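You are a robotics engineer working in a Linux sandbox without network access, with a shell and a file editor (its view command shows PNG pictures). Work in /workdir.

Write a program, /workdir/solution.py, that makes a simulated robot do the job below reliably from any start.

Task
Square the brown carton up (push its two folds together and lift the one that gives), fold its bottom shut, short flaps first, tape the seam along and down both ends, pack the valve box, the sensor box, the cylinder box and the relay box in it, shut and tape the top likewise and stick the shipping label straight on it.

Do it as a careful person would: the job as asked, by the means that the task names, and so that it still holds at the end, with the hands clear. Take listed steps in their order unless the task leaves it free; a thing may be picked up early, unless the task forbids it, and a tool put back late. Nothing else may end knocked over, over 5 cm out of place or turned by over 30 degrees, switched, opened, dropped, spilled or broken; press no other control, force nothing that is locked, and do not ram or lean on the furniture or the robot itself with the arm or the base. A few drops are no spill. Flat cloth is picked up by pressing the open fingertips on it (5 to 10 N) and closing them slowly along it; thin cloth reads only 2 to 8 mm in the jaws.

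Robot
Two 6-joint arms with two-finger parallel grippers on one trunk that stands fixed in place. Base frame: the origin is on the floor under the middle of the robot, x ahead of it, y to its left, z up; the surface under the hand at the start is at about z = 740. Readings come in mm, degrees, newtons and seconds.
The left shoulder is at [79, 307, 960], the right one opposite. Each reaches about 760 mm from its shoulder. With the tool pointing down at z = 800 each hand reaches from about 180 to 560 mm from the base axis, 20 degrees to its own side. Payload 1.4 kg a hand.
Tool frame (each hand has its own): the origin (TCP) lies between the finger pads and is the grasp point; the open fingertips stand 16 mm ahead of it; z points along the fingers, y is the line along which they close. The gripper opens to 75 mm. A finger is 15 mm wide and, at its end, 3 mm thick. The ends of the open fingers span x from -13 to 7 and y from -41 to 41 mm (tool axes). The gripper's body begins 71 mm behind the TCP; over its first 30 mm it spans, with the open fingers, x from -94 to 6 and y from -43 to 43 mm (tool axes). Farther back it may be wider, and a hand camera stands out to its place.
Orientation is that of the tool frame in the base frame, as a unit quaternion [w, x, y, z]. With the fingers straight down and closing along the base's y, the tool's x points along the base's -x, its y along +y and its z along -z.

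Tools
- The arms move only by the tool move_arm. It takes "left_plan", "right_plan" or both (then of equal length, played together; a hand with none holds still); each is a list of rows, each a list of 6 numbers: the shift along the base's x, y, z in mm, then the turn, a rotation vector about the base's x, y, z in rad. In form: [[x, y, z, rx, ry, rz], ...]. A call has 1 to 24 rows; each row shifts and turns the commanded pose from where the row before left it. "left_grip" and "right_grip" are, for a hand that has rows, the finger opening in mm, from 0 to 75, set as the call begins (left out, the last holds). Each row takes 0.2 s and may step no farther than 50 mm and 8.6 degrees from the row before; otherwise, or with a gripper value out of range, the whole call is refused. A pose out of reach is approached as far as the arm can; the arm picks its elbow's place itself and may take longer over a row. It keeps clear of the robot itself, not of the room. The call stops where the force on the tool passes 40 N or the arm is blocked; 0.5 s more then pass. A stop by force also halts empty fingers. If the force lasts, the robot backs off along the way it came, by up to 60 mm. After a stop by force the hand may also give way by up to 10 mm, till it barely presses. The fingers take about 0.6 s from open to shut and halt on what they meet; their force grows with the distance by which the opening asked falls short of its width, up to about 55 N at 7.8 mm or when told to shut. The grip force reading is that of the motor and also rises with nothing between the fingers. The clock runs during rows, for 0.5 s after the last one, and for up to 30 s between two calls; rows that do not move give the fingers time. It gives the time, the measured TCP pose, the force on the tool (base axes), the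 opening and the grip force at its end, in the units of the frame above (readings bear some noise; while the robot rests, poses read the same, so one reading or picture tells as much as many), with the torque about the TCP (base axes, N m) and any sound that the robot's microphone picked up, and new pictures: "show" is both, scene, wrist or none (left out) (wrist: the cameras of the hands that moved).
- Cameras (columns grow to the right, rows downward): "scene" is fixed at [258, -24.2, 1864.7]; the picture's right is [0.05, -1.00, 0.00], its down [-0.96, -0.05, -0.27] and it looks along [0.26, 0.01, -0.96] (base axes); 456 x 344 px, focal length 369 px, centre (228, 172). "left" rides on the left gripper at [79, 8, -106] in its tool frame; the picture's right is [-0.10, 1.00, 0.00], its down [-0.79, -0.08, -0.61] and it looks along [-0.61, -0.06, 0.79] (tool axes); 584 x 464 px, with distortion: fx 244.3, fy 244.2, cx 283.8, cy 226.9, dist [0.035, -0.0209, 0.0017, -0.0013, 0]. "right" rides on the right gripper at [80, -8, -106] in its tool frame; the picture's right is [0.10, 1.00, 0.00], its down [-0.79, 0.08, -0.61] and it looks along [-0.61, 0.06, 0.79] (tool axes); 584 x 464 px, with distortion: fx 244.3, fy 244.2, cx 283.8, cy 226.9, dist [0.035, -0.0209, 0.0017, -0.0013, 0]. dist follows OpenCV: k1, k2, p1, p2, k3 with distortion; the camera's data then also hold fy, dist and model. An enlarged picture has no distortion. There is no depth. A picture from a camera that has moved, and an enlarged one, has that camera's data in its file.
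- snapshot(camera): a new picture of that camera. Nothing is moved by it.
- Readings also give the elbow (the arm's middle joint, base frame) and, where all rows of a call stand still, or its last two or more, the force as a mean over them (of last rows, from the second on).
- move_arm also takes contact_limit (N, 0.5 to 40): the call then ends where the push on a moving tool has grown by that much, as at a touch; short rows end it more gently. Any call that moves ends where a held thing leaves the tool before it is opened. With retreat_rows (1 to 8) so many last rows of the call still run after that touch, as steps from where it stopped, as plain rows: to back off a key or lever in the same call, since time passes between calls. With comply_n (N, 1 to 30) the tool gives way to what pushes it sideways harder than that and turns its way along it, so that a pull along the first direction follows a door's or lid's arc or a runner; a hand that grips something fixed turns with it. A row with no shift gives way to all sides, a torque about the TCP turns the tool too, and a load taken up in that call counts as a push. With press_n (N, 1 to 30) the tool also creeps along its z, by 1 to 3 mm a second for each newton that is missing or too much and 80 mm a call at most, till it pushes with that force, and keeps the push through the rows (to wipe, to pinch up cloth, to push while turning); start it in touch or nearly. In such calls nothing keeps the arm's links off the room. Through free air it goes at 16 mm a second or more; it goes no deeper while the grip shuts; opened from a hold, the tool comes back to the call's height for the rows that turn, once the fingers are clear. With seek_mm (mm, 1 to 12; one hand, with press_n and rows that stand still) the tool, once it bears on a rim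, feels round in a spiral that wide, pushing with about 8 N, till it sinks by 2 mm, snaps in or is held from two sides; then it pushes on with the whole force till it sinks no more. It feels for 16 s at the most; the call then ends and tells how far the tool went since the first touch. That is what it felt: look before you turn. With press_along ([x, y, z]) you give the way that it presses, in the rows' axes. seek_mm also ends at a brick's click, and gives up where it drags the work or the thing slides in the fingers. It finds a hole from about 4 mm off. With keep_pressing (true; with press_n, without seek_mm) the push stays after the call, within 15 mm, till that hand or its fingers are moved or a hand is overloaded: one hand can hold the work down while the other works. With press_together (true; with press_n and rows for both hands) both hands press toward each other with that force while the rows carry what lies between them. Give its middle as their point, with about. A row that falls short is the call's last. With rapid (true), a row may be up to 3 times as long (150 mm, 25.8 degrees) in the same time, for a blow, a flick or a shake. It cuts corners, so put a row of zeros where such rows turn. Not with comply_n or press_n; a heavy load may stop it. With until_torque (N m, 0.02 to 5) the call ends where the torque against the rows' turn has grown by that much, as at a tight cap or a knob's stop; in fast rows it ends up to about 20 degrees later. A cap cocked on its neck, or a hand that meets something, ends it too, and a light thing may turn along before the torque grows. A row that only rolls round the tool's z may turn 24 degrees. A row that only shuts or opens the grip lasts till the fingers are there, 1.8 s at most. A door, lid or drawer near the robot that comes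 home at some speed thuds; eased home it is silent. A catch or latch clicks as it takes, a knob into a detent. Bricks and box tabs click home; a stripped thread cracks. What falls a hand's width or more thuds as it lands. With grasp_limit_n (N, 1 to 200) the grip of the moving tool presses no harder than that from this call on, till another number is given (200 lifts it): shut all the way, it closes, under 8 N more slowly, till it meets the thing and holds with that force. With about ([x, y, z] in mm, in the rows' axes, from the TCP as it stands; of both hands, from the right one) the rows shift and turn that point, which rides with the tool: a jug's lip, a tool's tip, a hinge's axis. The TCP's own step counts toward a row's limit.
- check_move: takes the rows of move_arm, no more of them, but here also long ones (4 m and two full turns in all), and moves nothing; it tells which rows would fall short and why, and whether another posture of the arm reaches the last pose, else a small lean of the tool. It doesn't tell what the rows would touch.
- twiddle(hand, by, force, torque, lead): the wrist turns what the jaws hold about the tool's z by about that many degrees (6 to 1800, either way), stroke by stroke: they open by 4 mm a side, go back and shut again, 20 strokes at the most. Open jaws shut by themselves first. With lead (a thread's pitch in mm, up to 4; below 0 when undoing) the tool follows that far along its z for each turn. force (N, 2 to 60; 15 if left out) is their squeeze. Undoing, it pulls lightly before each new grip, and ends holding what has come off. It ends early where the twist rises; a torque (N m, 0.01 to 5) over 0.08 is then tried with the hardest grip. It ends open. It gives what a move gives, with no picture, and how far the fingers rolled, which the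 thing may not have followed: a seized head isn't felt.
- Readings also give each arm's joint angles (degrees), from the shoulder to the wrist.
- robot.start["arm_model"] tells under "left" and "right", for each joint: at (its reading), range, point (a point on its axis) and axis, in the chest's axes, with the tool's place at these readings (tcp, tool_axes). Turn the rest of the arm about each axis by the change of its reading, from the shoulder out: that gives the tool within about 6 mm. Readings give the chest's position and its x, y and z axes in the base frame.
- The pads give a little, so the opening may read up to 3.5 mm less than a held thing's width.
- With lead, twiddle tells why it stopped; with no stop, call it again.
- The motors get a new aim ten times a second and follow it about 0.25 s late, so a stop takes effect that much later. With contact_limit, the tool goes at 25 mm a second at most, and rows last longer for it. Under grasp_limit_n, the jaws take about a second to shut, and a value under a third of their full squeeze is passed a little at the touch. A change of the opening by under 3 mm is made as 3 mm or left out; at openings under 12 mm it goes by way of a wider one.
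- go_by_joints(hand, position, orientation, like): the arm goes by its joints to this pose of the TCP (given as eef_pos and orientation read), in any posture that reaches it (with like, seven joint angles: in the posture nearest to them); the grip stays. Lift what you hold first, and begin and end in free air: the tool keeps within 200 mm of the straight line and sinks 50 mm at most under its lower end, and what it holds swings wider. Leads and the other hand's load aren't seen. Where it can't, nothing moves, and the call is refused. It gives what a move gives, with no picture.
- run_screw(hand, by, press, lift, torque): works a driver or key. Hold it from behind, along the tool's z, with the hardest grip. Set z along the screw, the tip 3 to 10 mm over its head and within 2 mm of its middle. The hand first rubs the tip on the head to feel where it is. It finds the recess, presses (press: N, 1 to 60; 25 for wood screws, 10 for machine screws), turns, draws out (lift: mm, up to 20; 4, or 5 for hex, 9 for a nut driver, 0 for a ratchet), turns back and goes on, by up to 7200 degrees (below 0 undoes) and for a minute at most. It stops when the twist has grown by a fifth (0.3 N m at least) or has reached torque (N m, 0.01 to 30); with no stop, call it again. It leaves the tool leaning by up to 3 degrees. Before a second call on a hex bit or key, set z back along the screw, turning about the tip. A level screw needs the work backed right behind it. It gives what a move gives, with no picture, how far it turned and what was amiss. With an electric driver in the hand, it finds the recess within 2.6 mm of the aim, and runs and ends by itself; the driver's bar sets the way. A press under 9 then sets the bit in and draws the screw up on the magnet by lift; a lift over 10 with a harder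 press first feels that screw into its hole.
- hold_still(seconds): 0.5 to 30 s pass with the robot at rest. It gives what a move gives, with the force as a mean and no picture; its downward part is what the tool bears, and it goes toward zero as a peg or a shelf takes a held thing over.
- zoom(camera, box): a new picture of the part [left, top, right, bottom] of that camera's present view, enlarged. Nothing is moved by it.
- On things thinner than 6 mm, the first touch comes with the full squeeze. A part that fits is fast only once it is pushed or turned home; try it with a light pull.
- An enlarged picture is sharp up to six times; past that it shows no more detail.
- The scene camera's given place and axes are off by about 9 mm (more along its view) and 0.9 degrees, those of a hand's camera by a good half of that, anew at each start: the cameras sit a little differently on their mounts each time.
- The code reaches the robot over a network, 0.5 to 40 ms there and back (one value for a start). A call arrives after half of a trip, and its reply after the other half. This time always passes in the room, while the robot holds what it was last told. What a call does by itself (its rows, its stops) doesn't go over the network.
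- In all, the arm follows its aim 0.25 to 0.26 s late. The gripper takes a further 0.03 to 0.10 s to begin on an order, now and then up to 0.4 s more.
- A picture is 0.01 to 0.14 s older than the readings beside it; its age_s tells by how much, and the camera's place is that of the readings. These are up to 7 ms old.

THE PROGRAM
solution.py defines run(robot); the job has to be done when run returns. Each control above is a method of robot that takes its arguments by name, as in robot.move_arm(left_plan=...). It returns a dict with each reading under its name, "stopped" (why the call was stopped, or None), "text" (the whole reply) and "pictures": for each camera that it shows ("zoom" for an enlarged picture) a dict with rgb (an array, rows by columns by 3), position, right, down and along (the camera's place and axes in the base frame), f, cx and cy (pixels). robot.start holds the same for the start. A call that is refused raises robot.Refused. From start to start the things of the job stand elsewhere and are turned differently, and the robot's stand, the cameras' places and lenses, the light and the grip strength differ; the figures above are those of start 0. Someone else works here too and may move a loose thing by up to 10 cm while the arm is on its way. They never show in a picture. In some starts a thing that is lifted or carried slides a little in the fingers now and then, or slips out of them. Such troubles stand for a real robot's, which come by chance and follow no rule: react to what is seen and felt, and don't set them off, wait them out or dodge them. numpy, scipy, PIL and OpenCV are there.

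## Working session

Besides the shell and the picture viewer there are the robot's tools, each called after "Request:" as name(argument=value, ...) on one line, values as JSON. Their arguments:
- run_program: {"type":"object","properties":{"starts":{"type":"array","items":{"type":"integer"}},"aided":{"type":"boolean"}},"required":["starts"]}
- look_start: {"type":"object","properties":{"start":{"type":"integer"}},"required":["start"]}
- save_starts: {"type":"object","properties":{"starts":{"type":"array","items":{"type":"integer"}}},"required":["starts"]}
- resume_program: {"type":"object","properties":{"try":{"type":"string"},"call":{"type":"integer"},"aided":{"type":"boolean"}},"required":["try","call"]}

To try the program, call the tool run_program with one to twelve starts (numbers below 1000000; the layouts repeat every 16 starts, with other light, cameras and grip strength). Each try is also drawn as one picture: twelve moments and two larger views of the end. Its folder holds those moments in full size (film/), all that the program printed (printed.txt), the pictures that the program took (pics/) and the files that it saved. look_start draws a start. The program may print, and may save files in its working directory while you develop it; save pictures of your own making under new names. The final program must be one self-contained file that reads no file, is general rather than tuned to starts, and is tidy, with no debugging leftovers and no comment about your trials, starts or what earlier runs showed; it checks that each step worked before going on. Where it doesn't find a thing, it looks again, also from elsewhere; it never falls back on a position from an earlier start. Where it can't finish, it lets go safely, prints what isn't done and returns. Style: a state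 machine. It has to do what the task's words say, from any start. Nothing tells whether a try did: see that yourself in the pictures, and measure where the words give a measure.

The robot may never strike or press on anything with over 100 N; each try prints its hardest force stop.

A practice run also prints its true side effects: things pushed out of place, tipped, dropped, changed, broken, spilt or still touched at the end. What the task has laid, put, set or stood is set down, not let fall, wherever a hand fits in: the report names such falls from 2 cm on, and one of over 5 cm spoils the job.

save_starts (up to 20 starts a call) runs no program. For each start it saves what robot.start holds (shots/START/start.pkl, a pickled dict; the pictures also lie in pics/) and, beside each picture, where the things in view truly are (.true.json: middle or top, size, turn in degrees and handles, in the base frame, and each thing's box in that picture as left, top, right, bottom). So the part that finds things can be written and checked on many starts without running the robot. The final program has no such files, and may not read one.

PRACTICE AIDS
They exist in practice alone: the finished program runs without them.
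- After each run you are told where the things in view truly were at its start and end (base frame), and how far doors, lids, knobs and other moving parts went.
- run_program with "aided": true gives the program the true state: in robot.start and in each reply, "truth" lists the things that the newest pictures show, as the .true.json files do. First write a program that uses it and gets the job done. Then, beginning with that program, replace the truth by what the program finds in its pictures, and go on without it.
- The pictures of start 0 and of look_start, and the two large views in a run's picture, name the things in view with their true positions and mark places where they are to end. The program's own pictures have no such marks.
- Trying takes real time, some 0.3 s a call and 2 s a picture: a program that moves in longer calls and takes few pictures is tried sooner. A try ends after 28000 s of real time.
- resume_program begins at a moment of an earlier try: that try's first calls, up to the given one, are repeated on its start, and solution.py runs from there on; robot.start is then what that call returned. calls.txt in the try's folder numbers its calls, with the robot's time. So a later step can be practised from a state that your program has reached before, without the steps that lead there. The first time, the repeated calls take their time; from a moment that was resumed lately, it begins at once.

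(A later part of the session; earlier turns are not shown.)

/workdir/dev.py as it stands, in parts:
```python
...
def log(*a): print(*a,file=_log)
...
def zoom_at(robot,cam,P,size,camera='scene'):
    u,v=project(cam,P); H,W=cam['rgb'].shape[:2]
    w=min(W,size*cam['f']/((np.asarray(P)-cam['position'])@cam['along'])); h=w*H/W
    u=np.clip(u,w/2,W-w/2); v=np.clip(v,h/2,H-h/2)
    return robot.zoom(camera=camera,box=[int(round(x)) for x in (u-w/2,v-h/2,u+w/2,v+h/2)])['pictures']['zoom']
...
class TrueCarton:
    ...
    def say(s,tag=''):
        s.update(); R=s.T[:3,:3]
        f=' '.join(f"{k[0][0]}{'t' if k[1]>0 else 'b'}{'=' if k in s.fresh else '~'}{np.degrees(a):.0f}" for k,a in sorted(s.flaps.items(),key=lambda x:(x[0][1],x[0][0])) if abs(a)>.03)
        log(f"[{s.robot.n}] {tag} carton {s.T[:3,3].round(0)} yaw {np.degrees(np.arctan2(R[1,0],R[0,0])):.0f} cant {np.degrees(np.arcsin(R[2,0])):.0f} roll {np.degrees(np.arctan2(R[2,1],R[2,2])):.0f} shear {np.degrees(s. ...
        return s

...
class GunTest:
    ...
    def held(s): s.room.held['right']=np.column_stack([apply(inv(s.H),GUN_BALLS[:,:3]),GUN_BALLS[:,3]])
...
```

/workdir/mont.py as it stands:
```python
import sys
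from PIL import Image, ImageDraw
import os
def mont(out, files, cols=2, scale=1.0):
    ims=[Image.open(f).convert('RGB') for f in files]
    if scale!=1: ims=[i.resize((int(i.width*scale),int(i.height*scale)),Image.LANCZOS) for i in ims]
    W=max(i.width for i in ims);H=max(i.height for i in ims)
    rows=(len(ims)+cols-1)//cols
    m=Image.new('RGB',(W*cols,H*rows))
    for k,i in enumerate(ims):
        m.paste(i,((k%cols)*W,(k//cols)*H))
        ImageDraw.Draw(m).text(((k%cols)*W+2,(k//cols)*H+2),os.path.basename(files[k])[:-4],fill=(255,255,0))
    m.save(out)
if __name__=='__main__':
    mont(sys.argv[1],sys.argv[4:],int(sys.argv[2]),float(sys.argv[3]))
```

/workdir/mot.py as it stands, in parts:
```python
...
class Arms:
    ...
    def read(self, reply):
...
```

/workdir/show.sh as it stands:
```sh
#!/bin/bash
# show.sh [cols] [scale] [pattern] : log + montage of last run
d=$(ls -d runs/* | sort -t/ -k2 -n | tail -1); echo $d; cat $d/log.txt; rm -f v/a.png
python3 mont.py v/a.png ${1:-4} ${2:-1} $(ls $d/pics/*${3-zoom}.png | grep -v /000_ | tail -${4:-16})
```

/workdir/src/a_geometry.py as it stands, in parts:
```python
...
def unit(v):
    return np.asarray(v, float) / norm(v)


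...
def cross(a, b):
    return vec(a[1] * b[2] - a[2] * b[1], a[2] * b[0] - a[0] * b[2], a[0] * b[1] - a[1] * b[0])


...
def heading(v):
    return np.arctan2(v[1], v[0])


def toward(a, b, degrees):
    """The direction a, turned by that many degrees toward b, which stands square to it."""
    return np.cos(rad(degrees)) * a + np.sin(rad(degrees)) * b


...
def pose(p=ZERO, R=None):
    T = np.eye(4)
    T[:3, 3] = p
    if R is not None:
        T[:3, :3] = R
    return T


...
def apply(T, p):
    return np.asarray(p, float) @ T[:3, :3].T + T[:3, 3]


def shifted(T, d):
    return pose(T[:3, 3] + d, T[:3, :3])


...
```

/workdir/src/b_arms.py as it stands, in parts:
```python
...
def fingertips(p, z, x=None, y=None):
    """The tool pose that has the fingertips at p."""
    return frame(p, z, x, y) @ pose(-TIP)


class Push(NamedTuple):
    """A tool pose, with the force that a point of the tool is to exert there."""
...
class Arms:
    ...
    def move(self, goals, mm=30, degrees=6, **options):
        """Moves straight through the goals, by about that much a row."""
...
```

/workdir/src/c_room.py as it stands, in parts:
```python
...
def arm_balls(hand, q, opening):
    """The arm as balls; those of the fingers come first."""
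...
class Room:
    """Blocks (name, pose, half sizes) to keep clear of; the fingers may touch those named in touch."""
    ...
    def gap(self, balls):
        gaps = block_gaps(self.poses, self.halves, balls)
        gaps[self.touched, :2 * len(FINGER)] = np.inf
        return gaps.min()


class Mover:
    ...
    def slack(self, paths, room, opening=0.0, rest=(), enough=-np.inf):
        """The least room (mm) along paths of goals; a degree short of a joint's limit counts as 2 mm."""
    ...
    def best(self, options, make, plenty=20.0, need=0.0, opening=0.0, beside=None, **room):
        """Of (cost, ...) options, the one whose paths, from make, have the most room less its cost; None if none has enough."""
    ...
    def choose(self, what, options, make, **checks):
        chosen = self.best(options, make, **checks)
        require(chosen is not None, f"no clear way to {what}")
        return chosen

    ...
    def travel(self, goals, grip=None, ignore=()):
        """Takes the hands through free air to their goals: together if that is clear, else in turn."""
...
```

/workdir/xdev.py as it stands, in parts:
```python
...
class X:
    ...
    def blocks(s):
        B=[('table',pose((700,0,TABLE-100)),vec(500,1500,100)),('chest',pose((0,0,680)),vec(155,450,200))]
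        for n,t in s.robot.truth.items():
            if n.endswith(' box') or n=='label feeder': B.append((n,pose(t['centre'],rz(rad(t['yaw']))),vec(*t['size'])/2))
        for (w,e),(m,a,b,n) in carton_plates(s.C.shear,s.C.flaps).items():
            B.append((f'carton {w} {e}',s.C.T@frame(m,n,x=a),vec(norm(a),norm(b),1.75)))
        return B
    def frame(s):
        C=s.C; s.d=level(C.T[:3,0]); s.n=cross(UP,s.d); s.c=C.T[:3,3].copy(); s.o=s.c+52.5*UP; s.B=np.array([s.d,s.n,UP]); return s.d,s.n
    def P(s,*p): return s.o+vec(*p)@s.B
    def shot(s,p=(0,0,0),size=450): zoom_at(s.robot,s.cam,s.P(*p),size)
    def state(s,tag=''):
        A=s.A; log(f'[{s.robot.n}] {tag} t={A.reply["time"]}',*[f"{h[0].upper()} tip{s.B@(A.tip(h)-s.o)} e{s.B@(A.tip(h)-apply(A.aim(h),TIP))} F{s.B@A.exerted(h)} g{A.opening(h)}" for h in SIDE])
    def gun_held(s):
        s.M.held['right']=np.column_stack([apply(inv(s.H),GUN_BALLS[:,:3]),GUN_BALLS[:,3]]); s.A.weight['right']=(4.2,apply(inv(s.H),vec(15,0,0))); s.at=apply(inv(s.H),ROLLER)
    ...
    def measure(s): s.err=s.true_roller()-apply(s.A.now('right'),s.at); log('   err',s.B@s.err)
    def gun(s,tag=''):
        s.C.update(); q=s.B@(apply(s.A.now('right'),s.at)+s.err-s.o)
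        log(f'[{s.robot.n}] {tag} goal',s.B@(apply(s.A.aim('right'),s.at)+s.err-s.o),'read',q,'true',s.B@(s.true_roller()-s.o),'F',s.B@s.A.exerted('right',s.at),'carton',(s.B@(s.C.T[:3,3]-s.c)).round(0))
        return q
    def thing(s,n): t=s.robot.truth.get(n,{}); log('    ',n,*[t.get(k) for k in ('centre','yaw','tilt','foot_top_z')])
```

Request:
resume_program(try="043_start5", call=147, aided=true)

```text
start 5: the program ran to its end; ended at 242 s after 25 calls; force stops 0; side effects: none; picture: runs/046_start5/film.png
truly, at the start (base frame, mm): brown carton middle [420.0, -105.0, 742.0], turned -90.0 degrees; valve box middle [462.0, 112.0, 758.0], turned 30.0 degrees; brown carton inside top [375.0, -105.0, 818.0], turned -90.0 degrees; sensor box middle [295.0, 196.0, 754.0], turned 174.0 degrees; cylinder box middle [303.0, 260.0, 756.0], turned 0.0 degrees; relay box middle [389.0, 335.0, 757.0], turned -121.0 degrees; shipping label middle [565.0, 110.0, 815.0], turned -90.0 degrees; brown carton left bottom flap middle [335.0, -70.0, 748.0], turned to 0.0 degrees (shut 90.0, open 0.0); brown carton front bottom flap middle [331.0, -105.0, 742.0], turned to 0.0 degrees (shut 90.0, open 0.0); brown carton left wall middle [420.0, -70.0, 748.0], turned to 2.0 degrees (shut 90.0, open 0.0); brown carton back bottom flap middle [331.0, -255.0, 751.0], turned to 0.0 degrees (shut 90.0, open 0.0); brown carton left top flap middle [505.0, -70.0, 748.0], turned to 0.0 degrees (shut 90.0, open 0.0); brown carton front top flap middle [509.0, -105.0, 742.0], turned to 0.0 degrees (shut 90.0, open 0.0); brown carton back wall middle [420.0, -255.0, 751.0], turned to 178.0 degrees (shut 90.0, open 0.0); label feeder middle [596.0, 110.0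, 777.0], turned -90.0 degrees; brown carton back top flap middle [509.0, -255.0, 751.0], turned to 0.0 degrees (shut 90.0, open 0.0)
truly, at the end (base frame, mm): brown carton middle [390.0, -135.0, 866.0], turned -48.0 degrees; valve box middle [468.0, 103.0, 758.0], turned 42.0 degrees; brown carton inside top [448.0, -84.0, 911.0], turned -48.0 degrees; sensor box middle [295.0, 196.0, 754.0], turned 174.0 degrees; cylinder box middle [303.0, 260.0, 756.0], turned 0.0 degrees; relay box middle [389.0, 335.0, 757.0], turned -121.0 degrees; shipping label middle [565.0, 110.0, 815.0], turned -90.0 degrees; brown carton left wall middle [376.0, -2.0, 866.0], turned to 87.5 degrees (shut 90.0, open 0.0); red tape gun middle [455.0, -478.0, 769.0], turned 27.0 degrees; brown carton left top flap middle [376.0, -3.0, 782.0], turned to 0.9 degrees (shut 90.0, open 0.0); brown carton left bottom flap middle [399.0, -32.0, 907.0], turned to 98.9 degrees (shut 90.0, open 0.0); brown carton front bottom flap middle [419.0, -109.0, 917.0], turned to 90.5 degrees (shut 90.0, open 0.0); brown carton back bottom flap middle [481.0, -63.0, 917.0], turned to 90.3 degrees (shut 90.0, open 0.0); brown carton back wall middle [509.0, -37.0, 866.0], turned to 92.5 degrees (shut 90.0, open 0.0); brown carton back top flap middle [509.0, -37.0, 778.0], turned to 0.2 degrees (shut 90.0, open 0.0); brown carton front top flap middle [391.0, -134.0, 778.0], turned to 1.4 degrees (shut 90.0, open 0.0)
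truly, parts that move: brown carton left bottom flap turns from 90 (shut) to 0 (open) degrees: 0 at the start, 0 to 99 on the way, 98.9 at the end; brown carton front bottom flap turns from 90 (shut) to 0 (open) degrees: 0 at the start, 0 to 90.5 on the way, 90.5 at the end; brown carton left wall turns from 90 (shut) to 0 (open) degrees: 2 at the start, 2 to 87.5 on the way, 87.5 at the end; brown carton back bottom flap turns from 90 (shut) to 0 (open) degrees: 0 at the start, 0 to 90.4 on the way, 90.3 at the end; brown carton left top flap turns from 90 (shut) to 0 (open) degrees: 0 at the start, 0 to 0.9 on the way, 0.9 at the end; brown carton front top flap turns from 90 (shut) to 0 (open) degrees: 0 at the start, 0 to 1.4 on the way, 1.4 at the end; brown carton back wall turns from 90 (shut) to 0 (open) degrees: 178 at the start, 92.5 to 178 on the way, 92.5 at the end; brown carton back top flap turns from 90 (shut) to 0 (open) degrees: 0 at the start, 0 to 0.2 on the way, 0.2 at the end
```

```bash
cd /workdir; ./show.sh 3 1 '' 3
```

```text
runs/046_start5
resumed 0.8000000000000718 /workdir/runs/043_start5/aims.pkl
[1]  carton [438. -85. 866.] yaw 126 cant -0 roll 180 shear 88 bb=90 fb=90 lb=99 rb=92
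   err [-12.   -7.5   2.1]
   [3] move_arm: heard: rip, rip
[3]  goal [50.   0.  12.5] read [54.2  4.2  2.5] true [58.  -6.3 12.4] F [-1.4 -1.8 -3.9] carton [ 0. -0.  0.]
   err [ -8.1 -18.   12. ]
[4]  goal [100.   -0.   12.5] read [102.1   1.9  10.7] true [101.5   2.3  12.3] F [-1.5 -1.6 -5.3] carton [ 0. -0.  0.]
(80, -58, -50, 55, 1) 22.631041136322096
[5] pre t=206.7 L tip[ 81.1 -56.   29.3] e[ 1.1  2.  -0.7] F[1.8 0.  0.6] g0.0 R tip[252.4   0.1 141. ] e[ 2.8  1.6 -3.1] F[ 0.4 -3.9 -4.3] g21.8
[6] hold t=208.0 L tip[ 82.  -55.4   9.5] e[2.  2.6 9.5] F[  0.1  -0.1 -10.4] g0.0 R tip[252.4   0.1 141. ] e[ 2.8  1.6 -3.1] F[ 0.4 -3.9 -4.3] g21.8
[7]  goal [120.   0.   7.] read [117.    3.8   8.4] true [117.8   1.9   9.7] F [-1.3 -1.3 -1.8] carton [-0.  1. -0.]
   [8] move_arm: heard: snap, rip
[8]  goal [126.   0. -12.] read [119.    2.3   3. ] true [122.4   1.2   4.7] F [-2.6 -0.8 -2.8] carton [-0.  1. -0.]
[9]  goal [126.   0. -40.] read [117.9  -0.3  -0.1] true [122.   -1.5   5.3] F [-7.  -1.6 -8.7] carton [-0.  1. -0.]
   [10] move_arm: heard: rip
[10]  goal [126.   0. -65.] read [112.9  10.2 -58.2] true [116.8   7.  -55.7] F [-5.8 -2.  -3.9] carton [-7. -9. -0.]
[12] 44 goal [126.  -0. -65.] read [115.3   7.5 -62. ] true [116.5   8.7 -62. ] F [-4.7 -1.9 -2.2] carton [-8. -9. -0.]
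[13] 50 goal [126.4  -0.  -65. ] read [117.3   5.2 -61.7] true [117.3   7.6 -64.1] F [-4.9 -2.1 -2.9] carton [-8. -9. -0.]
   [14] move_arm: heard: snap
[14] 56 goal [129.1  -0.  -65. ] read [117.9   4.3 -61.6] true [117.3   5.9 -65.6] F [-4.4 -2.1 -3. ] carton [-8. -9. -0.]
[15]  goal [175.  -0. -60.] read [177.4   0.6 -59.4] true [171.5   4.3 -63.7] F [-0.9 -1.6 -1.8] carton [-8. -9. -0.]
     red tape gun [453.0, -476.0, 814.0] 27.0 1 [783.0, 845.0]
[19]  t=236.5 L tip[ 334.  -229.9   48.3] e[ 1.7  3.  -3.6] F[-0.7 -0.2 -0.9] g0.0 R tip[-337.8  278.7 -122.1] e[0.5 1.3 1.2] F[-0.6 -1.  -2. ] g21.8
     red tape gun [456.0, -478.0, 770.0] 27.0 1 [739.0, 800.0]
[20]  t=238.3 L tip[ 334.1 -229.4   47.7] e[ 1.8  3.4 -4.2] F[-0.7 -0.2 -0.8] g0.0 R tip[-339.9  279.2 -168.2] e[-1.6  1.8  5.1] F[ -1.1  -1.  -10.4] g21.8
     red tape gun [455.0, -478.0, 769.0] 27.0 0 [740.0, 798.0]
     red tape gun [455.0, -478.0, 769.0] 27.0 0 [740.0, 798.0]
[23]  t=242.2 L tip[192.6   0.9 -51. ] e[ 2.6  0.9 -1. ] F[-3.5 -0.2 -2.8] g75.0 R tip[-335.9  279.   -94.2] e[ 2.5  1.6 -1. ] F[-0.5 -0.6 -0.9] g59.8
[25]  carton [450. -86. 866.] yaw 132 cant 0 roll 180 shear 88 bb=90 fb=90 lb=99 rb=92
```

View /workdir/v/a.png

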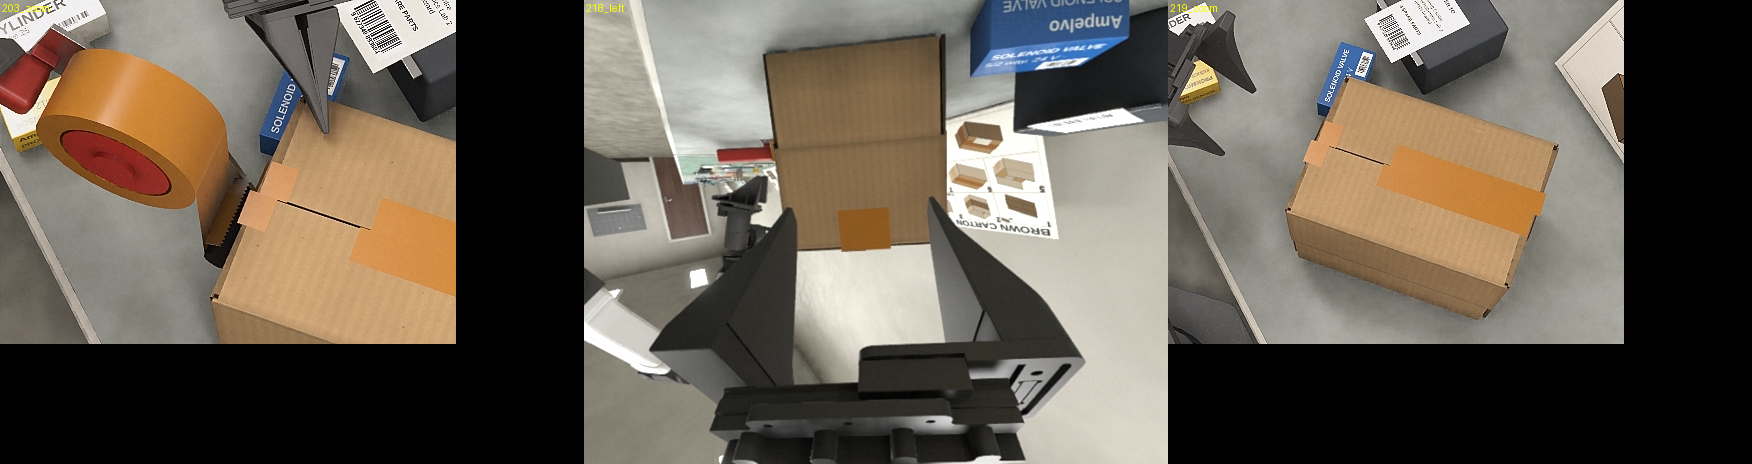

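```bash
cd /workdir; cat > solution.py <<'E'
import sys; sys.path.insert(0,'/workdir')
from xdev import *
CAM=frame(vec(80,-8,-106),vec(-.61,.06,.79),x=vec(.1,1,0))
def look(x,h,P,dirs,dist=200,size=None):
    def mk(v,a):
        v=unit(v); return {h:[frame(P-dist*v,v,x=vec(np.cos(a),np.sin(a),.01))@pose(R=rx(-.42))@inv(CAM)]}
    o=x.M.choose('look',[(5*k,v,a) for k,v in enumerate(dirs) for a in np.arange(0,6.28,.3)],mk,opening=75,beside=OTHER[h],need=10)
    x.M.travel({h:mk(*o)[h][0]},{h:75}); p=x.robot.snapshot(camera=h)['pictures'][h]
    if size: zoom_at(x.robot,p,P,size,h)
def run(robot):
    x=X(robot); A,M,C=x.A,x.M,x.C; d,n=x.frame()
    G=pose(vec(455,-478,769),rz(rad(27)))
    B=x.blocks; M.blocks=lambda: B()+[('gun',G,vec(154,63,29)),('card',pose((900,-300,740)),vec(190,300,350))]
    look(x,'right',apply(G,vec(120,-30,0)),[-UP,vec(.2,0,-1),vec(.4,-.1,-1)],200,170)
    look(x,'right',x.P(-113,0,-25),[d-UP,d-UP-.5*n,d-UP-n,d-2*UP-n],180,200)
    # lathe flip
    C.say(); d,n=x.frame(); c=x.c
    def paths(a,u,r0,sense):
        def L(s,h,r): return fingertips(c+s*d+h*UP,-d,x=toward(-UP,n,r0+sense*r))
        def R(s,h): return fingertips(c-s*d+h*UP,toward(d,toward(-n,-UP,u),a),y=d)
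        return {'left':[L(135,0,-90),L(113,0,-90),L(113,40,-90),L(113,40,0),L(113,0,90),L(113,-73,90),L(135,-73,90)],'right':[R(135,0),R(113,0),R(113,40),R(113,40),R(113,0),R(113,-73),R(135,-73)]}
    room=Room(M.blocks(),ignore=('carton',))
    for o in itertools.product((40,50),(20,35,50),(0,),(1,)): log(o,M.slack({'left':paths(*o)['left']},room,60),M.slack({'right':paths(*o)['right']},room,0))
    o=max(itertools.product((40,50),(20,35,50),(0,),(1,)),key=lambda o:M.slack({'right':paths(*o)['right']},room,0)); P=paths(*o)
    M.travel({h:P[h][0] for h in P},{'left':60,'right':0}); x.state()
    F=8
    def go(*ks): A.move({h:[Push(P[h][k],-SIDE[h]*F*d) for k in ks] for h in P},mm=15,degrees=8); x.state(ks); C.say()
    go(1); go(2); go(3); x.shot(); go(4); x.shot()
E
python3 - <<'E'
import sys; sys.path.insert(0,'/workdir')
from xdev import *
for c,yaw in ((vec(450,-86,866),132),(vec(450,-200,866),110),(vec(450,-250,866),100),(vec(450,-150,866),120)):
  d=rz(rad(yaw))[:,0]; n=cross(UP,d)
  for h in (40,0,-73):
    q,m=ik('left',fingertips(c+125*d+h*UP,-d,x=-UP)); print(c,h,deg(q),deg(m))
E
```

```text
[450. -86. 866.] 40 [ 40.5  24.9 160.3 -95.2  82.5  -0. ] -7.233290178196571
[450. -86. 866.] 0 [  40.5   40.3  158.5 -108.8   82.5   -0. ] -20.829446488974913
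[450. -86. 866.] -73 [  40.5   64.8  150.  -124.7   82.5   -0. ] -36.721413360184044
[ 450. -200.  866.] 40 [ 36.6  34.8 133.1 -77.9  56.6  -0. ] 10.137678537425
[ 450. -200.  866.] 0 [ 36.6  44.  131.9 -85.9  56.6  -0. ] 2.1167051920714015
[ 450. -200.  866.] -73 [ 36.6  61.1 125.9 -97.   56.6  -0. ] -9.045157548790138
[ 450. -250.  866.] 40 [ 36.3  42.2 116.1 -68.3  46.3  -0. ] 19.69208784042036
[ 450. -250.  866.] 0 [ 36.3  49.7 115.  -74.8  46.3  -0. ] 13.239451821197193
[ 450. -250.  866.] -73 [ 36.3  64.4 109.5 -83.9  46.3  -0. ] 4.110800747239498
[ 450. -150.  866.] 40 [ 37.9  29.2 146.9 -86.1  67.9  -0. ] 1.8925415414725966
[ 450. -150.  866.] 0 [ 37.9  40.7 145.5 -96.2  67.9  -0. ] -8.202201195337404
[ 450. -150.  866.] -73 [  37.9   61.   138.5 -109.6   67.9   -0. ] -21.556677874495314
```

```bash
cd /workdir; cat >> xdev.py <<'E'
CAM=frame(vec(80,-8,-106),vec(-.61,.06,.79),x=vec(.1,1,0))
def look(x,h,P,dirs,dist=200,size=None):
    def mk(v,a):
        v=unit(v); return {h:[frame(P-dist*v,v,x=vec(np.cos(a),np.sin(a),.01))@pose(R=rx(-.42))@inv(CAM)]}
    o=x.M.best([(5*k,v,a) for k,v in enumerate(dirs) for a in np.arange(0,6.28,.3)],mk,opening=75,beside=OTHER[h],need=10)
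    if o is None: return log('no look')
    x.M.travel({h:mk(*o)[h][0]},{h:75}); p=x.robot.snapshot(camera=h)['pictures'][h]
    if size: zoom_at(x.robot,p,P,size,h)
def carry(x,goal,yaw,turn,F=7):
    A,M,C=x.A,x.M,x.C; C.say(); d,n=x.frame(); C0=C.T.copy(); y0=heading(d); r0=np.round(np.arctan2(C0[2,1],C0[2,2])/(np.pi/2))*np.pi/2
    def at(t,up):
        r=r0+t*turn; low=78*abs(np.sin(r))+max(52.5*np.cos(r),-126*np.cos(r))
        return pose(vec(*(C0[:2,3]+t*(goal-C0[:2,3])),TABLE+up+low),rz(y0+t*(rad(yaw)-y0))@rx(r))@inv(C0)
    way=[at(t,15) for t in np.linspace(0,1,7)]+[at(1,-4)]
    P={}
    for h in SIDE:
        e=-SIDE[h]*d
        def mk(a,u,s):
            T=frame(x.c-113.5*e,toward(e,toward(-n,-UP,u),a),x=s*e); T=T@pose(-vec(7 if s>0 else -13,0,16))
            path=[shifted(T,-22*e),T]+[W@T for W in way]+[way[-1]@shifted(T,-22*e)]
            return {h:path}
        opts=[(0,a,u,-1) for a in (20,28) for u in range(0,91,15)]+[(abs(a-50)*.2,a,u,1) for a in (45,55,65,72) for u in range(-20,61,10)]
        o=M.choose('carry',opts,mk,opening=50,touch=('carton',),plenty=12); P[h]=mk(*o)[h]; log(h,o,M.slack(mk(*o),Room(M.blocks(),ignore=('carton',)),50))
    return P,d
E
sed -i 's/o=M.choose(.carry.,opts,mk,opening=50,touch=(.carton.,),plenty=12)/o=M.choose("carry",opts,mk,opening=50,ignore=("carton",),plenty=25)/; s/^    return P,d$//' xdev.py
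cat >> xdev.py <<'E'
    M.travel({h:P[h][0] for h in P},{'left':50,'right':50}); x.state()
    W=[np.eye(4)]*2+way
    def go(*ks): A.move({h:[Push(P[h][k],-SIDE[h]*F*W[k][:3,:3]@d) for k in ks] for h in P},mm=25,degrees=7.6); x.state(ks); C.say()
    go(1); go(2,3,4,5); go(6,7,8); x.shot(); go(9)
    A.move({h:[P[h][9],P[h][10]] for h in P}); C.say()
E
cat > solution.py <<'E'
import sys; sys.path.insert(0,'/workdir')
from xdev import *
def run(robot):
    x=X(robot); A,M,C=x.A,x.M,x.C; d,n=x.frame()
    G=pose(vec(455,-478,769),rz(rad(27)))
    B=x.blocks; M.blocks=lambda: B()+[('gun',G,vec(154,63,29)),('card',pose((900,-300,740)),vec(190,300,350))]
    look(x,'right',apply(G,vec(120,-30,0)),[-UP,vec(.2,0,-1),vec(.4,-.1,-1)],200,170)
    look(x,'right',x.P(-113,0,-25),[d-UP,d-UP-.5*n,d-UP-n,d-2*UP-n],180,200)
    carry(x,vec(445,-130),115,np.pi/2)
    carry(x,vec(430,-190),100,np.pi/2); x.shot()
E
```

```text
(no output)
```

```bash
cd /workdir; tail -3 runs/046_start5/calls.txt
```

```text
170 242.2 s move_arm
171 242.2 s snapshot
172 242.3 s zoom
```

Request:
resume_program(try="046_start5", call=170, aided=true)

```text
start 5: the program crashed; ended at 260 s after 14 calls; force stops 0; side effects: none; picture: runs/047_start5/film.png
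truly, at the start (base frame, mm): brown carton middle [420.0, -105.0, 742.0], turned -90.0 degrees; valve box middle [462.0, 112.0, 758.0], turned 30.0 degrees; brown carton inside top [375.0, -105.0, 818.0], turned -90.0 degrees; sensor box middle [295.0, 196.0, 754.0], turned 174.0 degrees; cylinder box middle [303.0, 260.0, 756.0], turned 0.0 degrees; relay box middle [389.0, 335.0, 757.0], turned -121.0 degrees; shipping label middle [565.0, 110.0, 815.0], turned -90.0 degrees; brown carton left bottom flap middle [335.0, -70.0, 748.0], turned to 0.0 degrees (shut 90.0, open 0.0); brown carton front bottom flap middle [331.0, -105.0, 742.0], turned to 0.0 degrees (shut 90.0, open 0.0); brown carton left wall middle [420.0, -70.0, 748.0], turned to 2.0 degrees (shut 90.0, open 0.0); brown carton back bottom flap middle [331.0, -255.0, 751.0], turned to 0.0 degrees (shut 90.0, open 0.0); brown carton left top flap middle [505.0, -70.0, 748.0], turned to 0.0 degrees (shut 90.0, open 0.0); brown carton front top flap middle [509.0, -105.0, 742.0], turned to 0.0 degrees (shut 90.0, open 0.0); brown carton back wall middle [420.0, -255.0, 751.0], turned to 178.0 degrees (shut 90.0, open 0.0); label feeder middle [596.0, 110.0, 777.0], turned -90.0 degrees; brown carton back top flap middle [509.0, -255.0, 751.0], turned to 0.0 degrees (shut 90.0, open 0.0)
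truly, at the end (base frame, mm): brown carton middle [433.0, -133.0, 895.0], turned -62.0 degrees; valve box middle [468.0, 103.0, 758.0], turned 42.0 degrees; sensor box middle [295.0, 196.0, 754.0], turned 174.0 degrees; cylinder box middle [303.0, 260.0, 756.0], turned 0.0 degrees; relay box middle [389.0, 335.0, 757.0], turned -121.0 degrees; shipping label middle [565.0, 110.0, 815.0], turned -90.0 degrees; brown carton right wall middle [488.0, -234.0, 818.0], turned to 87.5 degrees (shut 90.0, open 0.0); brown carton left wall middle [382.0, -37.0, 818.0], turned to 87.5 degrees (shut 90.0, open 0.0); brown carton left bottom flap middle [437.0, -51.0, 820.0], turned to 97.3 degrees (shut 90.0, open 0.0); brown carton right top flap middle [413.0, -275.0, 819.0], turned to -0.0 degrees (shut 90.0, open 0.0); brown carton left top flap middle [307.0, -78.0, 818.0], turned to 0.9 degrees (shut 90.0, open 0.0); brown carton front bottom flap middle [478.0, -109.0, 857.0], turned to 90.5 degrees (shut 90.0, open 0.0); brown carton back bottom flap middle [481.0, -115.0, 780.0], turned to 90.2 degrees (shut 90.0, open 0.0); brown carton back wall middle [436.0, -139.0, 742.0], turned to 92.5 degrees (shut 90.0, open 0.0); brown carton front top flap middle [355.0, -175.0, 894.0], turned to 1.3 degrees (shut 90.0, open 0.0); brown carton back top flap middle [358.0, -181.0, 743.0], turned to 1.2 degrees (shut 90.0, open 0.0)
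truly, parts that move: brown carton left bottom flap turns from 90 (shut) to 0 (open) degrees: 0 at the start, 0 to 99 on the way, 97.3 at the end; brown carton front bottom flap turns from 90 (shut) to 0 (open) degrees: 0 at the start, 0 to 90.5 on the way, 90.5 at the end; brown carton left wall turns from 90 (shut) to 0 (open) degrees: 2 at the start, 2 to 87.5 on the way, 87.5 at the end; brown carton back bottom flap turns from 90 (shut) to 0 (open) degrees: 0 at the start, 0 to 90.4 on the way, 90.2 at the end; brown carton left top flap turns from 90 (shut) to 0 (open) degrees: 0 at the start, 0 to 0.9 on the way, 0.9 at the end; brown carton front top flap turns from 90 (shut) to 0 (open) degrees: 0 at the start, 0 to 1.4 on the way, 1.3 at the end; brown carton back wall turns from 90 (shut) to 0 (open) degrees: 178 at the start, 92.5 to 178 on the way, 92.5 at the end; brown carton back top flap turns from 90 (shut) to 0 (open) degrees: 0 at the start, 0 to 1.2 on the way, 1.2 at the end
Traceback (most recent call last):
  File "solution.py", line 10, in run
    carry(x,vec(430,-190),100,np.pi/2); x.shot()
    ~~~~~^^^^^^^^^^^^^^^^^^^^^^^^^^^^^
  File "/workdir/xdev.py", line 79, in carry
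    o=M.choose("carry",opts,mk,opening=50,ignore=("carton",),plenty=25); P[h]=mk(*o)[h]; log(h,o,M.slack(mk(*o),Room(M.blocks(),ignore=('carton',)),50))
  File "/workdir/src/c_room.py", line 99, in choose
    require(chosen is not None, f"no clear way to {what}")
    ~~~~~~~^^^^^^^^^^^^^^^^^^^^^^^^^^^^^^^^^^^^^^^^^^^^^^^
  File "/workdir/src/a_geometry.py", line 22, in require
    raise Trouble(complaint)
a_geometry.Trouble: no clear way to carry
```

```bash
cd /workdir; ./show.sh 4 .9 '' 7
```

```text
runs/047_start5
resumed 7.199999999999903 /workdir/runs/046_start5/aims.pkl
[1]  carton [450. -86. 866.] yaw 132 cant 0 roll -180 shear 88 bb=90 fb=90 lb=99 rb=92
[7]  carton [450. -86. 866.] yaw 132 cant -0 roll -180 shear 88 bb=90 fb=90 lb=99 rb=92
left [20, 60, -1] 28.387044245855442
right [72, 0, 1] 15.718220476614286
[8]  t=251.9 L tip[140.6  -4.3 -65.6] e[ 0.6  1.8 -2.5] F[-2.2 -0.8 -0.5] g49.9 R tip[-139.2   -0.5  -51.6] e[2.9 1.6 0.9] F[-0.1  0.2  3.3] g49.8
[9] (1,) t=252.8 L tip[112.5  -0.1 -51.7] e[-5.4  6.1 11.4] F[-7.3 -1.1 -1.4] g49.9 R tip[-111.9    1.5  -57.1] e[ 8.3  3.6 -4.6] F[ 6.  -0.3  3. ] g49.8
[9]  carton [455. -78. 866.] yaw 136 cant -0 roll -180 shear 88 bb=90 fb=90 lb=99 rb=92
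[10] (2, 3, 4, 5) t=255.3 L tip[101.1   4.7 -31.4] e[-1.2  2.3 -0.1] F[-2.7  0.1  1.4] g49.9 R tip[-126.6   32.2  -16.5] e[ 7.3 -0.   4.7] F[ 5.1 -2.   0.2] g49.8
[10]  carton [ 446. -106.  885.] yaw 127 cant 0 roll -136 shear 88 bb=90 fb=90 lb=99 rb=92
[11] (6, 7, 8) t=257.7 L tip[ 86.6  12.1 -94.2] e[ 0.2  3.1 -2.2] F[-5.2  1.1 -1. ] g49.9 R tip[-140.3   64.8  -84.6] e[ 4.4 -2.4  3.4] F[ 6.  -1.6 -0.4] g49.8
[11]  carton [ 435. -134.  823.] yaw 119 cant 2 roll -91 shear 88 bb=90 fb=90 lb=97 rb=92
[13] (9,) t=258.4 L tip[  85.2   12.1 -103. ] e[-1.2  3.   8. ] F[-6.1  1.3 -2.7] g50.1 R tip[-142.5   62.9 -102.9] e[ 2.2 -4.2  4.1] F[ 6.3 -1.2 -0.2] g49.8
[13]  carton [ 435. -136.  818.] yaw 118 cant -0 roll -90 shear 88 bb=90 fb=90 lb=97 rb=91
[14]  carton [ 435. -136.  818.] yaw 118 cant -0 roll -90 shear 88 bb=90 fb=90 lb=97 rb=91
[14]  carton [ 435. -136.  818.] yaw 118 cant -0 roll -90 shear 88 bb=90 fb=90 lb=97 rb=91
left [28, 60, -1] 13.262886967062162
```

View /workdir/v/a.png

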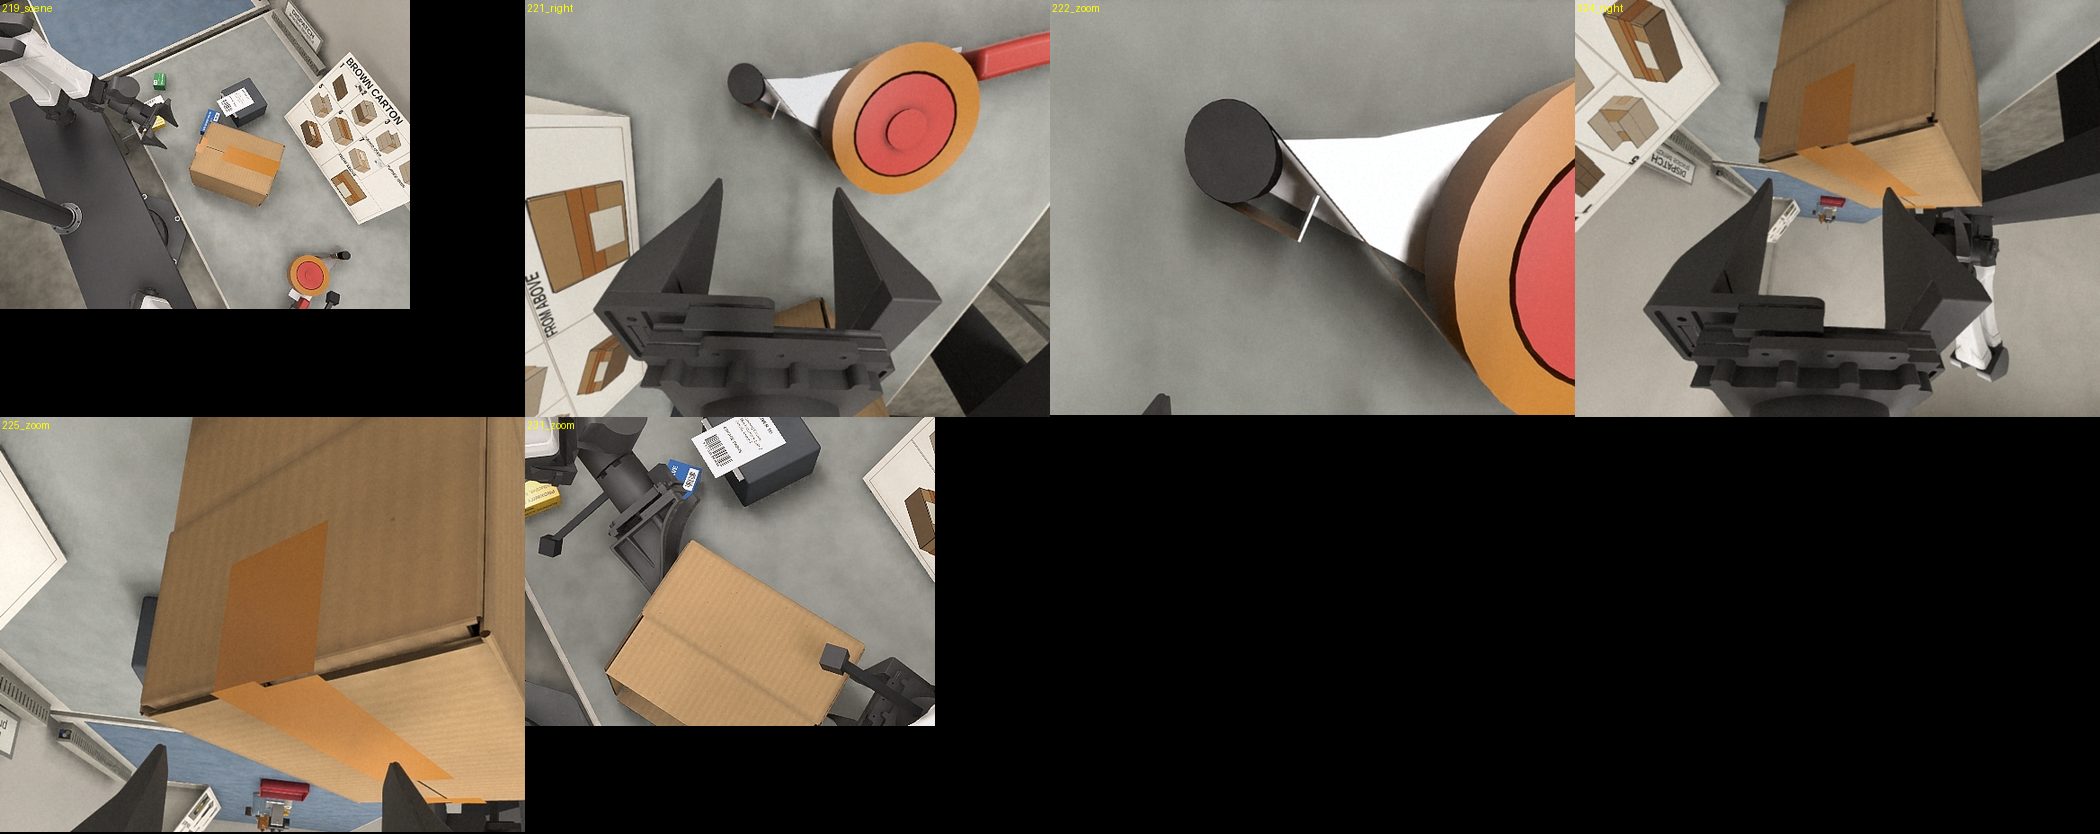

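```bash
cd /workdir; cat > t.py <<'E'
from xdev import *
B=[('table',pose((700,0,TABLE-100)),vec(500,1500,100)),('chest',pose((0,0,680)),vec(155,450,200)),('gun',pose(vec(455,-478,769),rz(rad(27))),vec(154,63,29))]
for c,yaw in ((vec(435,-136,818),118),(vec(450,-220,818),100),(vec(450,-150,818),90)):
  d=rz(rad(yaw))[:,0]; n=cross(UP,d)
  print(c,yaw)
  for a in (55,65,72):
    for u in (0,15,30,45,90,105,120):
        z=c[2] if u<60 else 793
        T=frame(vec(*c[:2],z)-135*d,toward(d,toward(-n,-UP,u),a),x=d)@pose(-vec(7,0,16)); q,m=ik('right',T); b=arm_balls('right',q,50)
        print(a,u,deg(q).round(0),deg(m).round(0),[round(Room([k]).gap(b)) for k in B])
E
python3 t.py
```

```text
[ 435. -136.  818.] 118
55 0 [-19.  69. 105. -84.   8.  90.] 4.0 [34, 164, -23]
55 15 [-19.  55. 101.  -6.  14.  39.] 12.0 [40, 191, -17]
55 30 [-18.  53.  92.  23.  25.  31.] 23.0 [45, 206, -8]
55 45 [-16.  55.  82.  42.  35.  32.] 27.0 [51, 219, -3]
55 90 [ -9.  88.  14. 102.  63.  47.] -14.0 [43, 158, -6]
55 105 [ -7.  89.  14. 110.  70.  53.] -27.0 [36, 157, 5]
55 120 [ -6.  91.  14. 118.  76.  60.] -44.0 [32, 154, 20]
65 0 [-20.  67. 114. -91.  17.  90.] -3.0 [34, 150, -17]
65 15 [-19.  51. 116. -38.  22.  59.] 20.0 [42, 176, -11]
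65 30 [-18.  45. 108.  -2.  31.  46.] 29.0 [49, 193, 2]
65 45 [-15.  44.  98.  22.  42.  43.] 35.0 [53, 221, 10]
65 90 [-7. 71. 41. 83. 70. 52.] 5.0 [46, 191, 7]
65 105 [ -5.  86.  14. 106.  77.  57.] -20.0 [37, 164, 12]
65 120 [ -3.  88.  14. 115.  83.  63.] -40.0 [31, 160, 24]
72 0 [-19.  66. 120. -96.  25.  90.] -8.0 [34, 137, -11]
72 15 [-19.  49. 124. -52.  28.  67.] 26.0 [44, 157, -7]
72 30 [-17.  41. 118. -16.  37.  54.] 35.0 [50, 186, 10]
72 45 [-14.  39. 107.  11.  47.  49.] 39.0 [54, 213, 20]
72 90 [-6. 64. 52. 74. 75. 55.] 12.0 [48, 206, 21]
72 105 [ -3.  84.  14. 104.  82.  60.] -16.0 [39, 167, 18]
72 120 [ -1.  87.  14. 114.  88.  65.] -37.0 [31, 163, 30]
[ 450. -220.  818.] 100
55 0 [-34.  67. 115. -92.  11.  90.] -4.0 [34, 115, -24]
55 15 [-34.  50. 115. -25.  16.  49.] 14.0 [40, 147, -18]
55 30 [-33.  47. 106.   9.  26.  38.] 24.0 [45, 163, -13]
55 45 [-31.  47.  97.  30.  36.  38.] 34.0 [51, 194, -5]
55 90 [-24.  69.  51.  81.  62.  50.] 7.0 [44, 181, -13]
55 105 [-22.  89.  14. 109.  68.  56.] -21.0 [37, 141, -19]
55 120 [-21.  91.  14. 118.  73.  63.] -30.0 [32, 139, -24]
65 0 [-34.  66. 124. -99.  21.  90.] -11.0 [34, 98, -24]
65 15 [-34.  48. 127. -51.  24.  64.] 22.0 [42, 116, -16]
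65 30 [-32.  40. 121. -14.  33.  52.] 31.0 [49, 159, -7]
65 45 [-30.  38. 111.  12.  43.  48.] 41.0 [53, 189, 2]
65 90 [-22.  60.  63.  71.  69.  56.] 17.0 [46, 204, -4]
65 105 [-20.  80.  26. 100.  75.  60.] -12.0 [39, 163, -7]
65 120 [-18.  88.  14. 115.  81.  66.] -27.0 [32, 148, -10]
72 0 [ -34.   65.  129. -104.   28.   90.] -16.0 [34, 82, -24]
72 15 [-33.  47. 134. -63.  32.  70.] 25.0 [44, 95, -14]
72 30 [-31.  36. 128. -26.  39.  59.] 37.0 [50, 138, -4]
72 45 [-29.  33. 118.   2.  49.  54.] 45.0 [54, 187, 7]
72 90 [-20.  55.  70.  65.  74.  59.] 21.0 [48, 217, 0]
72 105 [-18.  72.  38.  91.  81.  63.] -3.0 [41, 182, -7]
72 120 [-16.  87.  14. 114.  86.  68.] -26.0 [33, 154, -9]
[ 450. -150.  818.] 90
55 0 [ -26.   66.  136. -112.   29.   90.] -24.0 [34, 70, -3]
55 15 [-26.  49. 141. -76.  31.  77.] 12.0 [40, 80, 0]
55 30 [-25.  38. 137. -40.  35.  69.] 33.0 [45, 114, 4]
55 45 [-23.  33. 129.  -9.  41.  65.] 39.0 [51, 161, 9]
55 90 [-19.  50.  89.  54.  57.  68.] 31.0 [44, 227, -11]
55 105 [-17.  60.  71.  74.  61.  71.] 14.0 [37, 207, -12]
55 120 [-16.  74.  47.  97.  64.  74.] -9.0 [31, 179, -13]
65 0 [ -24.   68.  142. -120.   41.   90.] -32.0 [34, 46, 12]
65 15 [-23.  49. 148. -87.  43.  81.] 1.0 [42, 54, 15]
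65 30 [-22.  33. 146. -51.  47.  75.] 29.0 [49, 92, 19]
65 45 [-21.  26. 137. -18.  52.  72.] 38.0 [53, 145, 23]
65 90 [-16.  44.  93.  50.  66.  73.] 33.0 [46, 237, 7]
65 105 [-14.  56.  73.  72.  69.  75.] 16.0 [39, 218, 0]
65 120 [-13.  72.  46.  97.  72.  78.] -9.0 [33, 185, -8]
72 0 [ -21.   69.  146. -125.   51.   90.] -37.0 [34, 30, 21]
72 15 [-21.  50. 153. -94.  52.  83.] -6.0 [44, 39, 24]
72 30 [-20.  31. 151. -57.  56.  78.] 24.0 [50, 80, 29]
72 45 [-18.  22. 141. -23.  60.  75.] 34.0 [54, 138, 35]
72 90 [-13.  41.  95.  48.  72.  76.] 34.0 [48, 243, 20]
72 105 [-12.  54.  74.  71.  75.  78.] 17.0 [41, 223, 13]
72 120 [-11.  71.  44.  97.  78.  80.] -9.0 [35, 188, 4]
```

```bash
cd /workdir; python3 - <<'E'
s=open('xdev.py').read(); s=s[:s.index('def carry(')]
s+='''def gun_blocks(G): return [('gun roll',G@pose(vec(37,9.5,0)),vec(50,50,29)),('gun head',G@pose(vec(120,-35,0)),vec(35,28,29)),('gun handle',G@pose(vec(-85,-17,-9)),vec(68,14,20))]
def carry(x,goal,yaw,turn,F=7):
    A,M,C=x.A,x.M,x.C; C.say(); d,n=x.frame(); C0=C.T.copy(); y0=heading(d); r0=np.round(np.arctan2(C0[2,1],C0[2,2])/(np.pi/2))*np.pi/2
    def at(t,up,k=1):
        r=r0+t*turn; low=78*abs(np.sin(r))+max(52.5*np.cos(r),-126*np.cos(r))
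        return pose(vec(*(C0[:2,3]+t*(goal-C0[:2,3])),TABLE+up+low),rz(y0+t*(rad(yaw)-y0))@rx(r0+k*t*turn))@inv(C0)
    def way(k): return [at(t,15,k) for t in np.linspace(0,1,7)]+[at(1,-4,k)]
    P={}; G={'left':50,'right':0}
    for h in SIDE:
        e=-SIDE[h]*d
        def mk(a,u,s,k):
            T=frame(x.c-113.5*e,toward(e,toward(-n,-UP,u),a),x=s*e); T=T@pose(-vec(7 if s>0 else -13,0,16))
            return {h:[shifted(T,-22*e),T]+[W@T for W in way(k)]+[way(k)[-1]@shifted(T,-22*e)]}
        opts=[(0,a,u,-1,1) for a in (20,28) for u in range(0,91,15)]+[(abs(a-50)*.2+(1-k)*30,a,u,1,k) for a in (45,55,65,72) for u in range(0,61,10) for k in (1,.8,.6)]
        o=M.choose('carry',opts,mk,opening=G[h],ignore=('carton',),plenty=25); P[h]=mk(*o)[h]; log(h,o,M.slack(mk(*o),Room(M.blocks(),ignore=('carton',)),G[h]))
    M.travel({h:P[h][0] for h in P},G); x.state()
    W=[np.eye(4)]*2+way(1)
    def go(*ks): A.move({h:[Push(P[h][k],-SIDE[h]*F*W[k][:3,:3]@d) for k in ks] for h in P},mm=25,degrees=7.6); x.state(ks); C.say()
    go(1); go(2,3,4,5,6,7,8); go(9)
    A.move({h:[P[h][9],P[h][10]] for h in P}); C.say()
'''
open('xdev.py','w').write(s)
E
cat > solution.py <<'E'
import sys; sys.path.insert(0,'/workdir')
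from xdev import *
def run(robot):
    x=X(robot); A,M,C=x.A,x.M,x.C; x.gun_held(); d,n=x.frame()
    x.measure(); A.goal['right']=Push(A.now('right'),-5*UP,x.at)
    M.travel({'left':frame(vec(420,330,980),vec(.6,-.6,-.6),x=-UP)},{'left':0})
    def go(*w,**k): A.move({'right':[x.G((s,0,z),th,(fs,0,fz)) for s,z,th,fs,fz in w]},**{'mm':12,'degrees':4,**k}); return x.gun()
    go((-14,12.5,85,0,-7),(-5,12.5,36,0,-7)); x.measure()
    go((0,12.5,36,0,-7))
    go((0,22,36,0,0),(25,22,36,0,0)); go((25,12.5,36,0,-7)); go((35,12.5,36,0,-7)); x.shot((30,0,0),300)
    go((35,22,36,0,0),(75,22,36,0,0)); go((75,12.5,36,0,-7)); go((95,12.5,36,0,-7)); x.shot((30,0,0),300)
    def L(s,k,az,lean,xd): return {'left':[fingertips(x.P(s,k,h),toward(-UP,-rz(rad(az))@d,lean),x=(-n,UP,d,-d)[xd]+.01) for h in (30,0)]}
    pre,T=L(80,-58,-50,55,1)['left']; M.travel({'left':pre})
    A.move({'left':[T,Push(T,-16*UP+3*d)]},mm=15); x.state('hold')
    go((116,8.5,36,0,-6))
    go((122,0,36,-1.5,-5)); go((126,-12,36,-3,-3.5)); go((126,-30,36,-5,-1.5)); go((126,-50,36,-5,0)); go((126,-78,36,-5,0)); x.shot((110,0,0),300)
    for th in (50,56,62,68,75):
        go((126+max(0,th-49)*.45,-78,th,-4,0))
        if 'snap' in A.heard: break
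    A.move({'right':[x.G((135,0,-78),th),x.G((175,0,-60),th)],'left':[T,pre]}); x.gun()
    M.travel({'left':frame(vec(420,330,980),vec(.6,-.6,-.6),x=-UP)})
    G=pose(vec(469,-496,769),rz(np.radians(10))); T=G@x.H
    T=pose(T[:3,3]-vec(0,30,4),rz(np.radians(14))@T[:3,:3])
    if ik('right',T)[1]<0: T=pose(T[:3,3],rz(np.radians(-28))@T[:3,:3])
    M.travel({'right':shifted(T,50*UP)})
    A.move({'right':[T,Push(T,-5*UP,A.weight['right'][1])]},mm=12)
    A.weight['right']=(0,ZERO); del M.held['right']; A.move({'right':[T,T,T]},grip={'right':60})
    A.move({'right':shifted(T,80*UP)}); x.thing('red tape gun'); t=x.robot.truth['red tape gun']
    B=x.blocks; M.blocks=lambda: B()+gun_blocks(pose(t['centre'],rz(rad(t['yaw']))))+[('card',pose((900,-300,740)),vec(190,300,350))]
    M.travel({'left':fingertips(x.P(190,0,0),-d-1.2*UP,x=-UP)},{'left':75}); x.robot.snapshot(camera='left'); x.shot(); C.say()
    carry(x,vec(445,-130),115,np.pi/2)
    carry(x,vec(430,-190),100,np.pi/2); x.shot()
E
```

```text
(no output)
```

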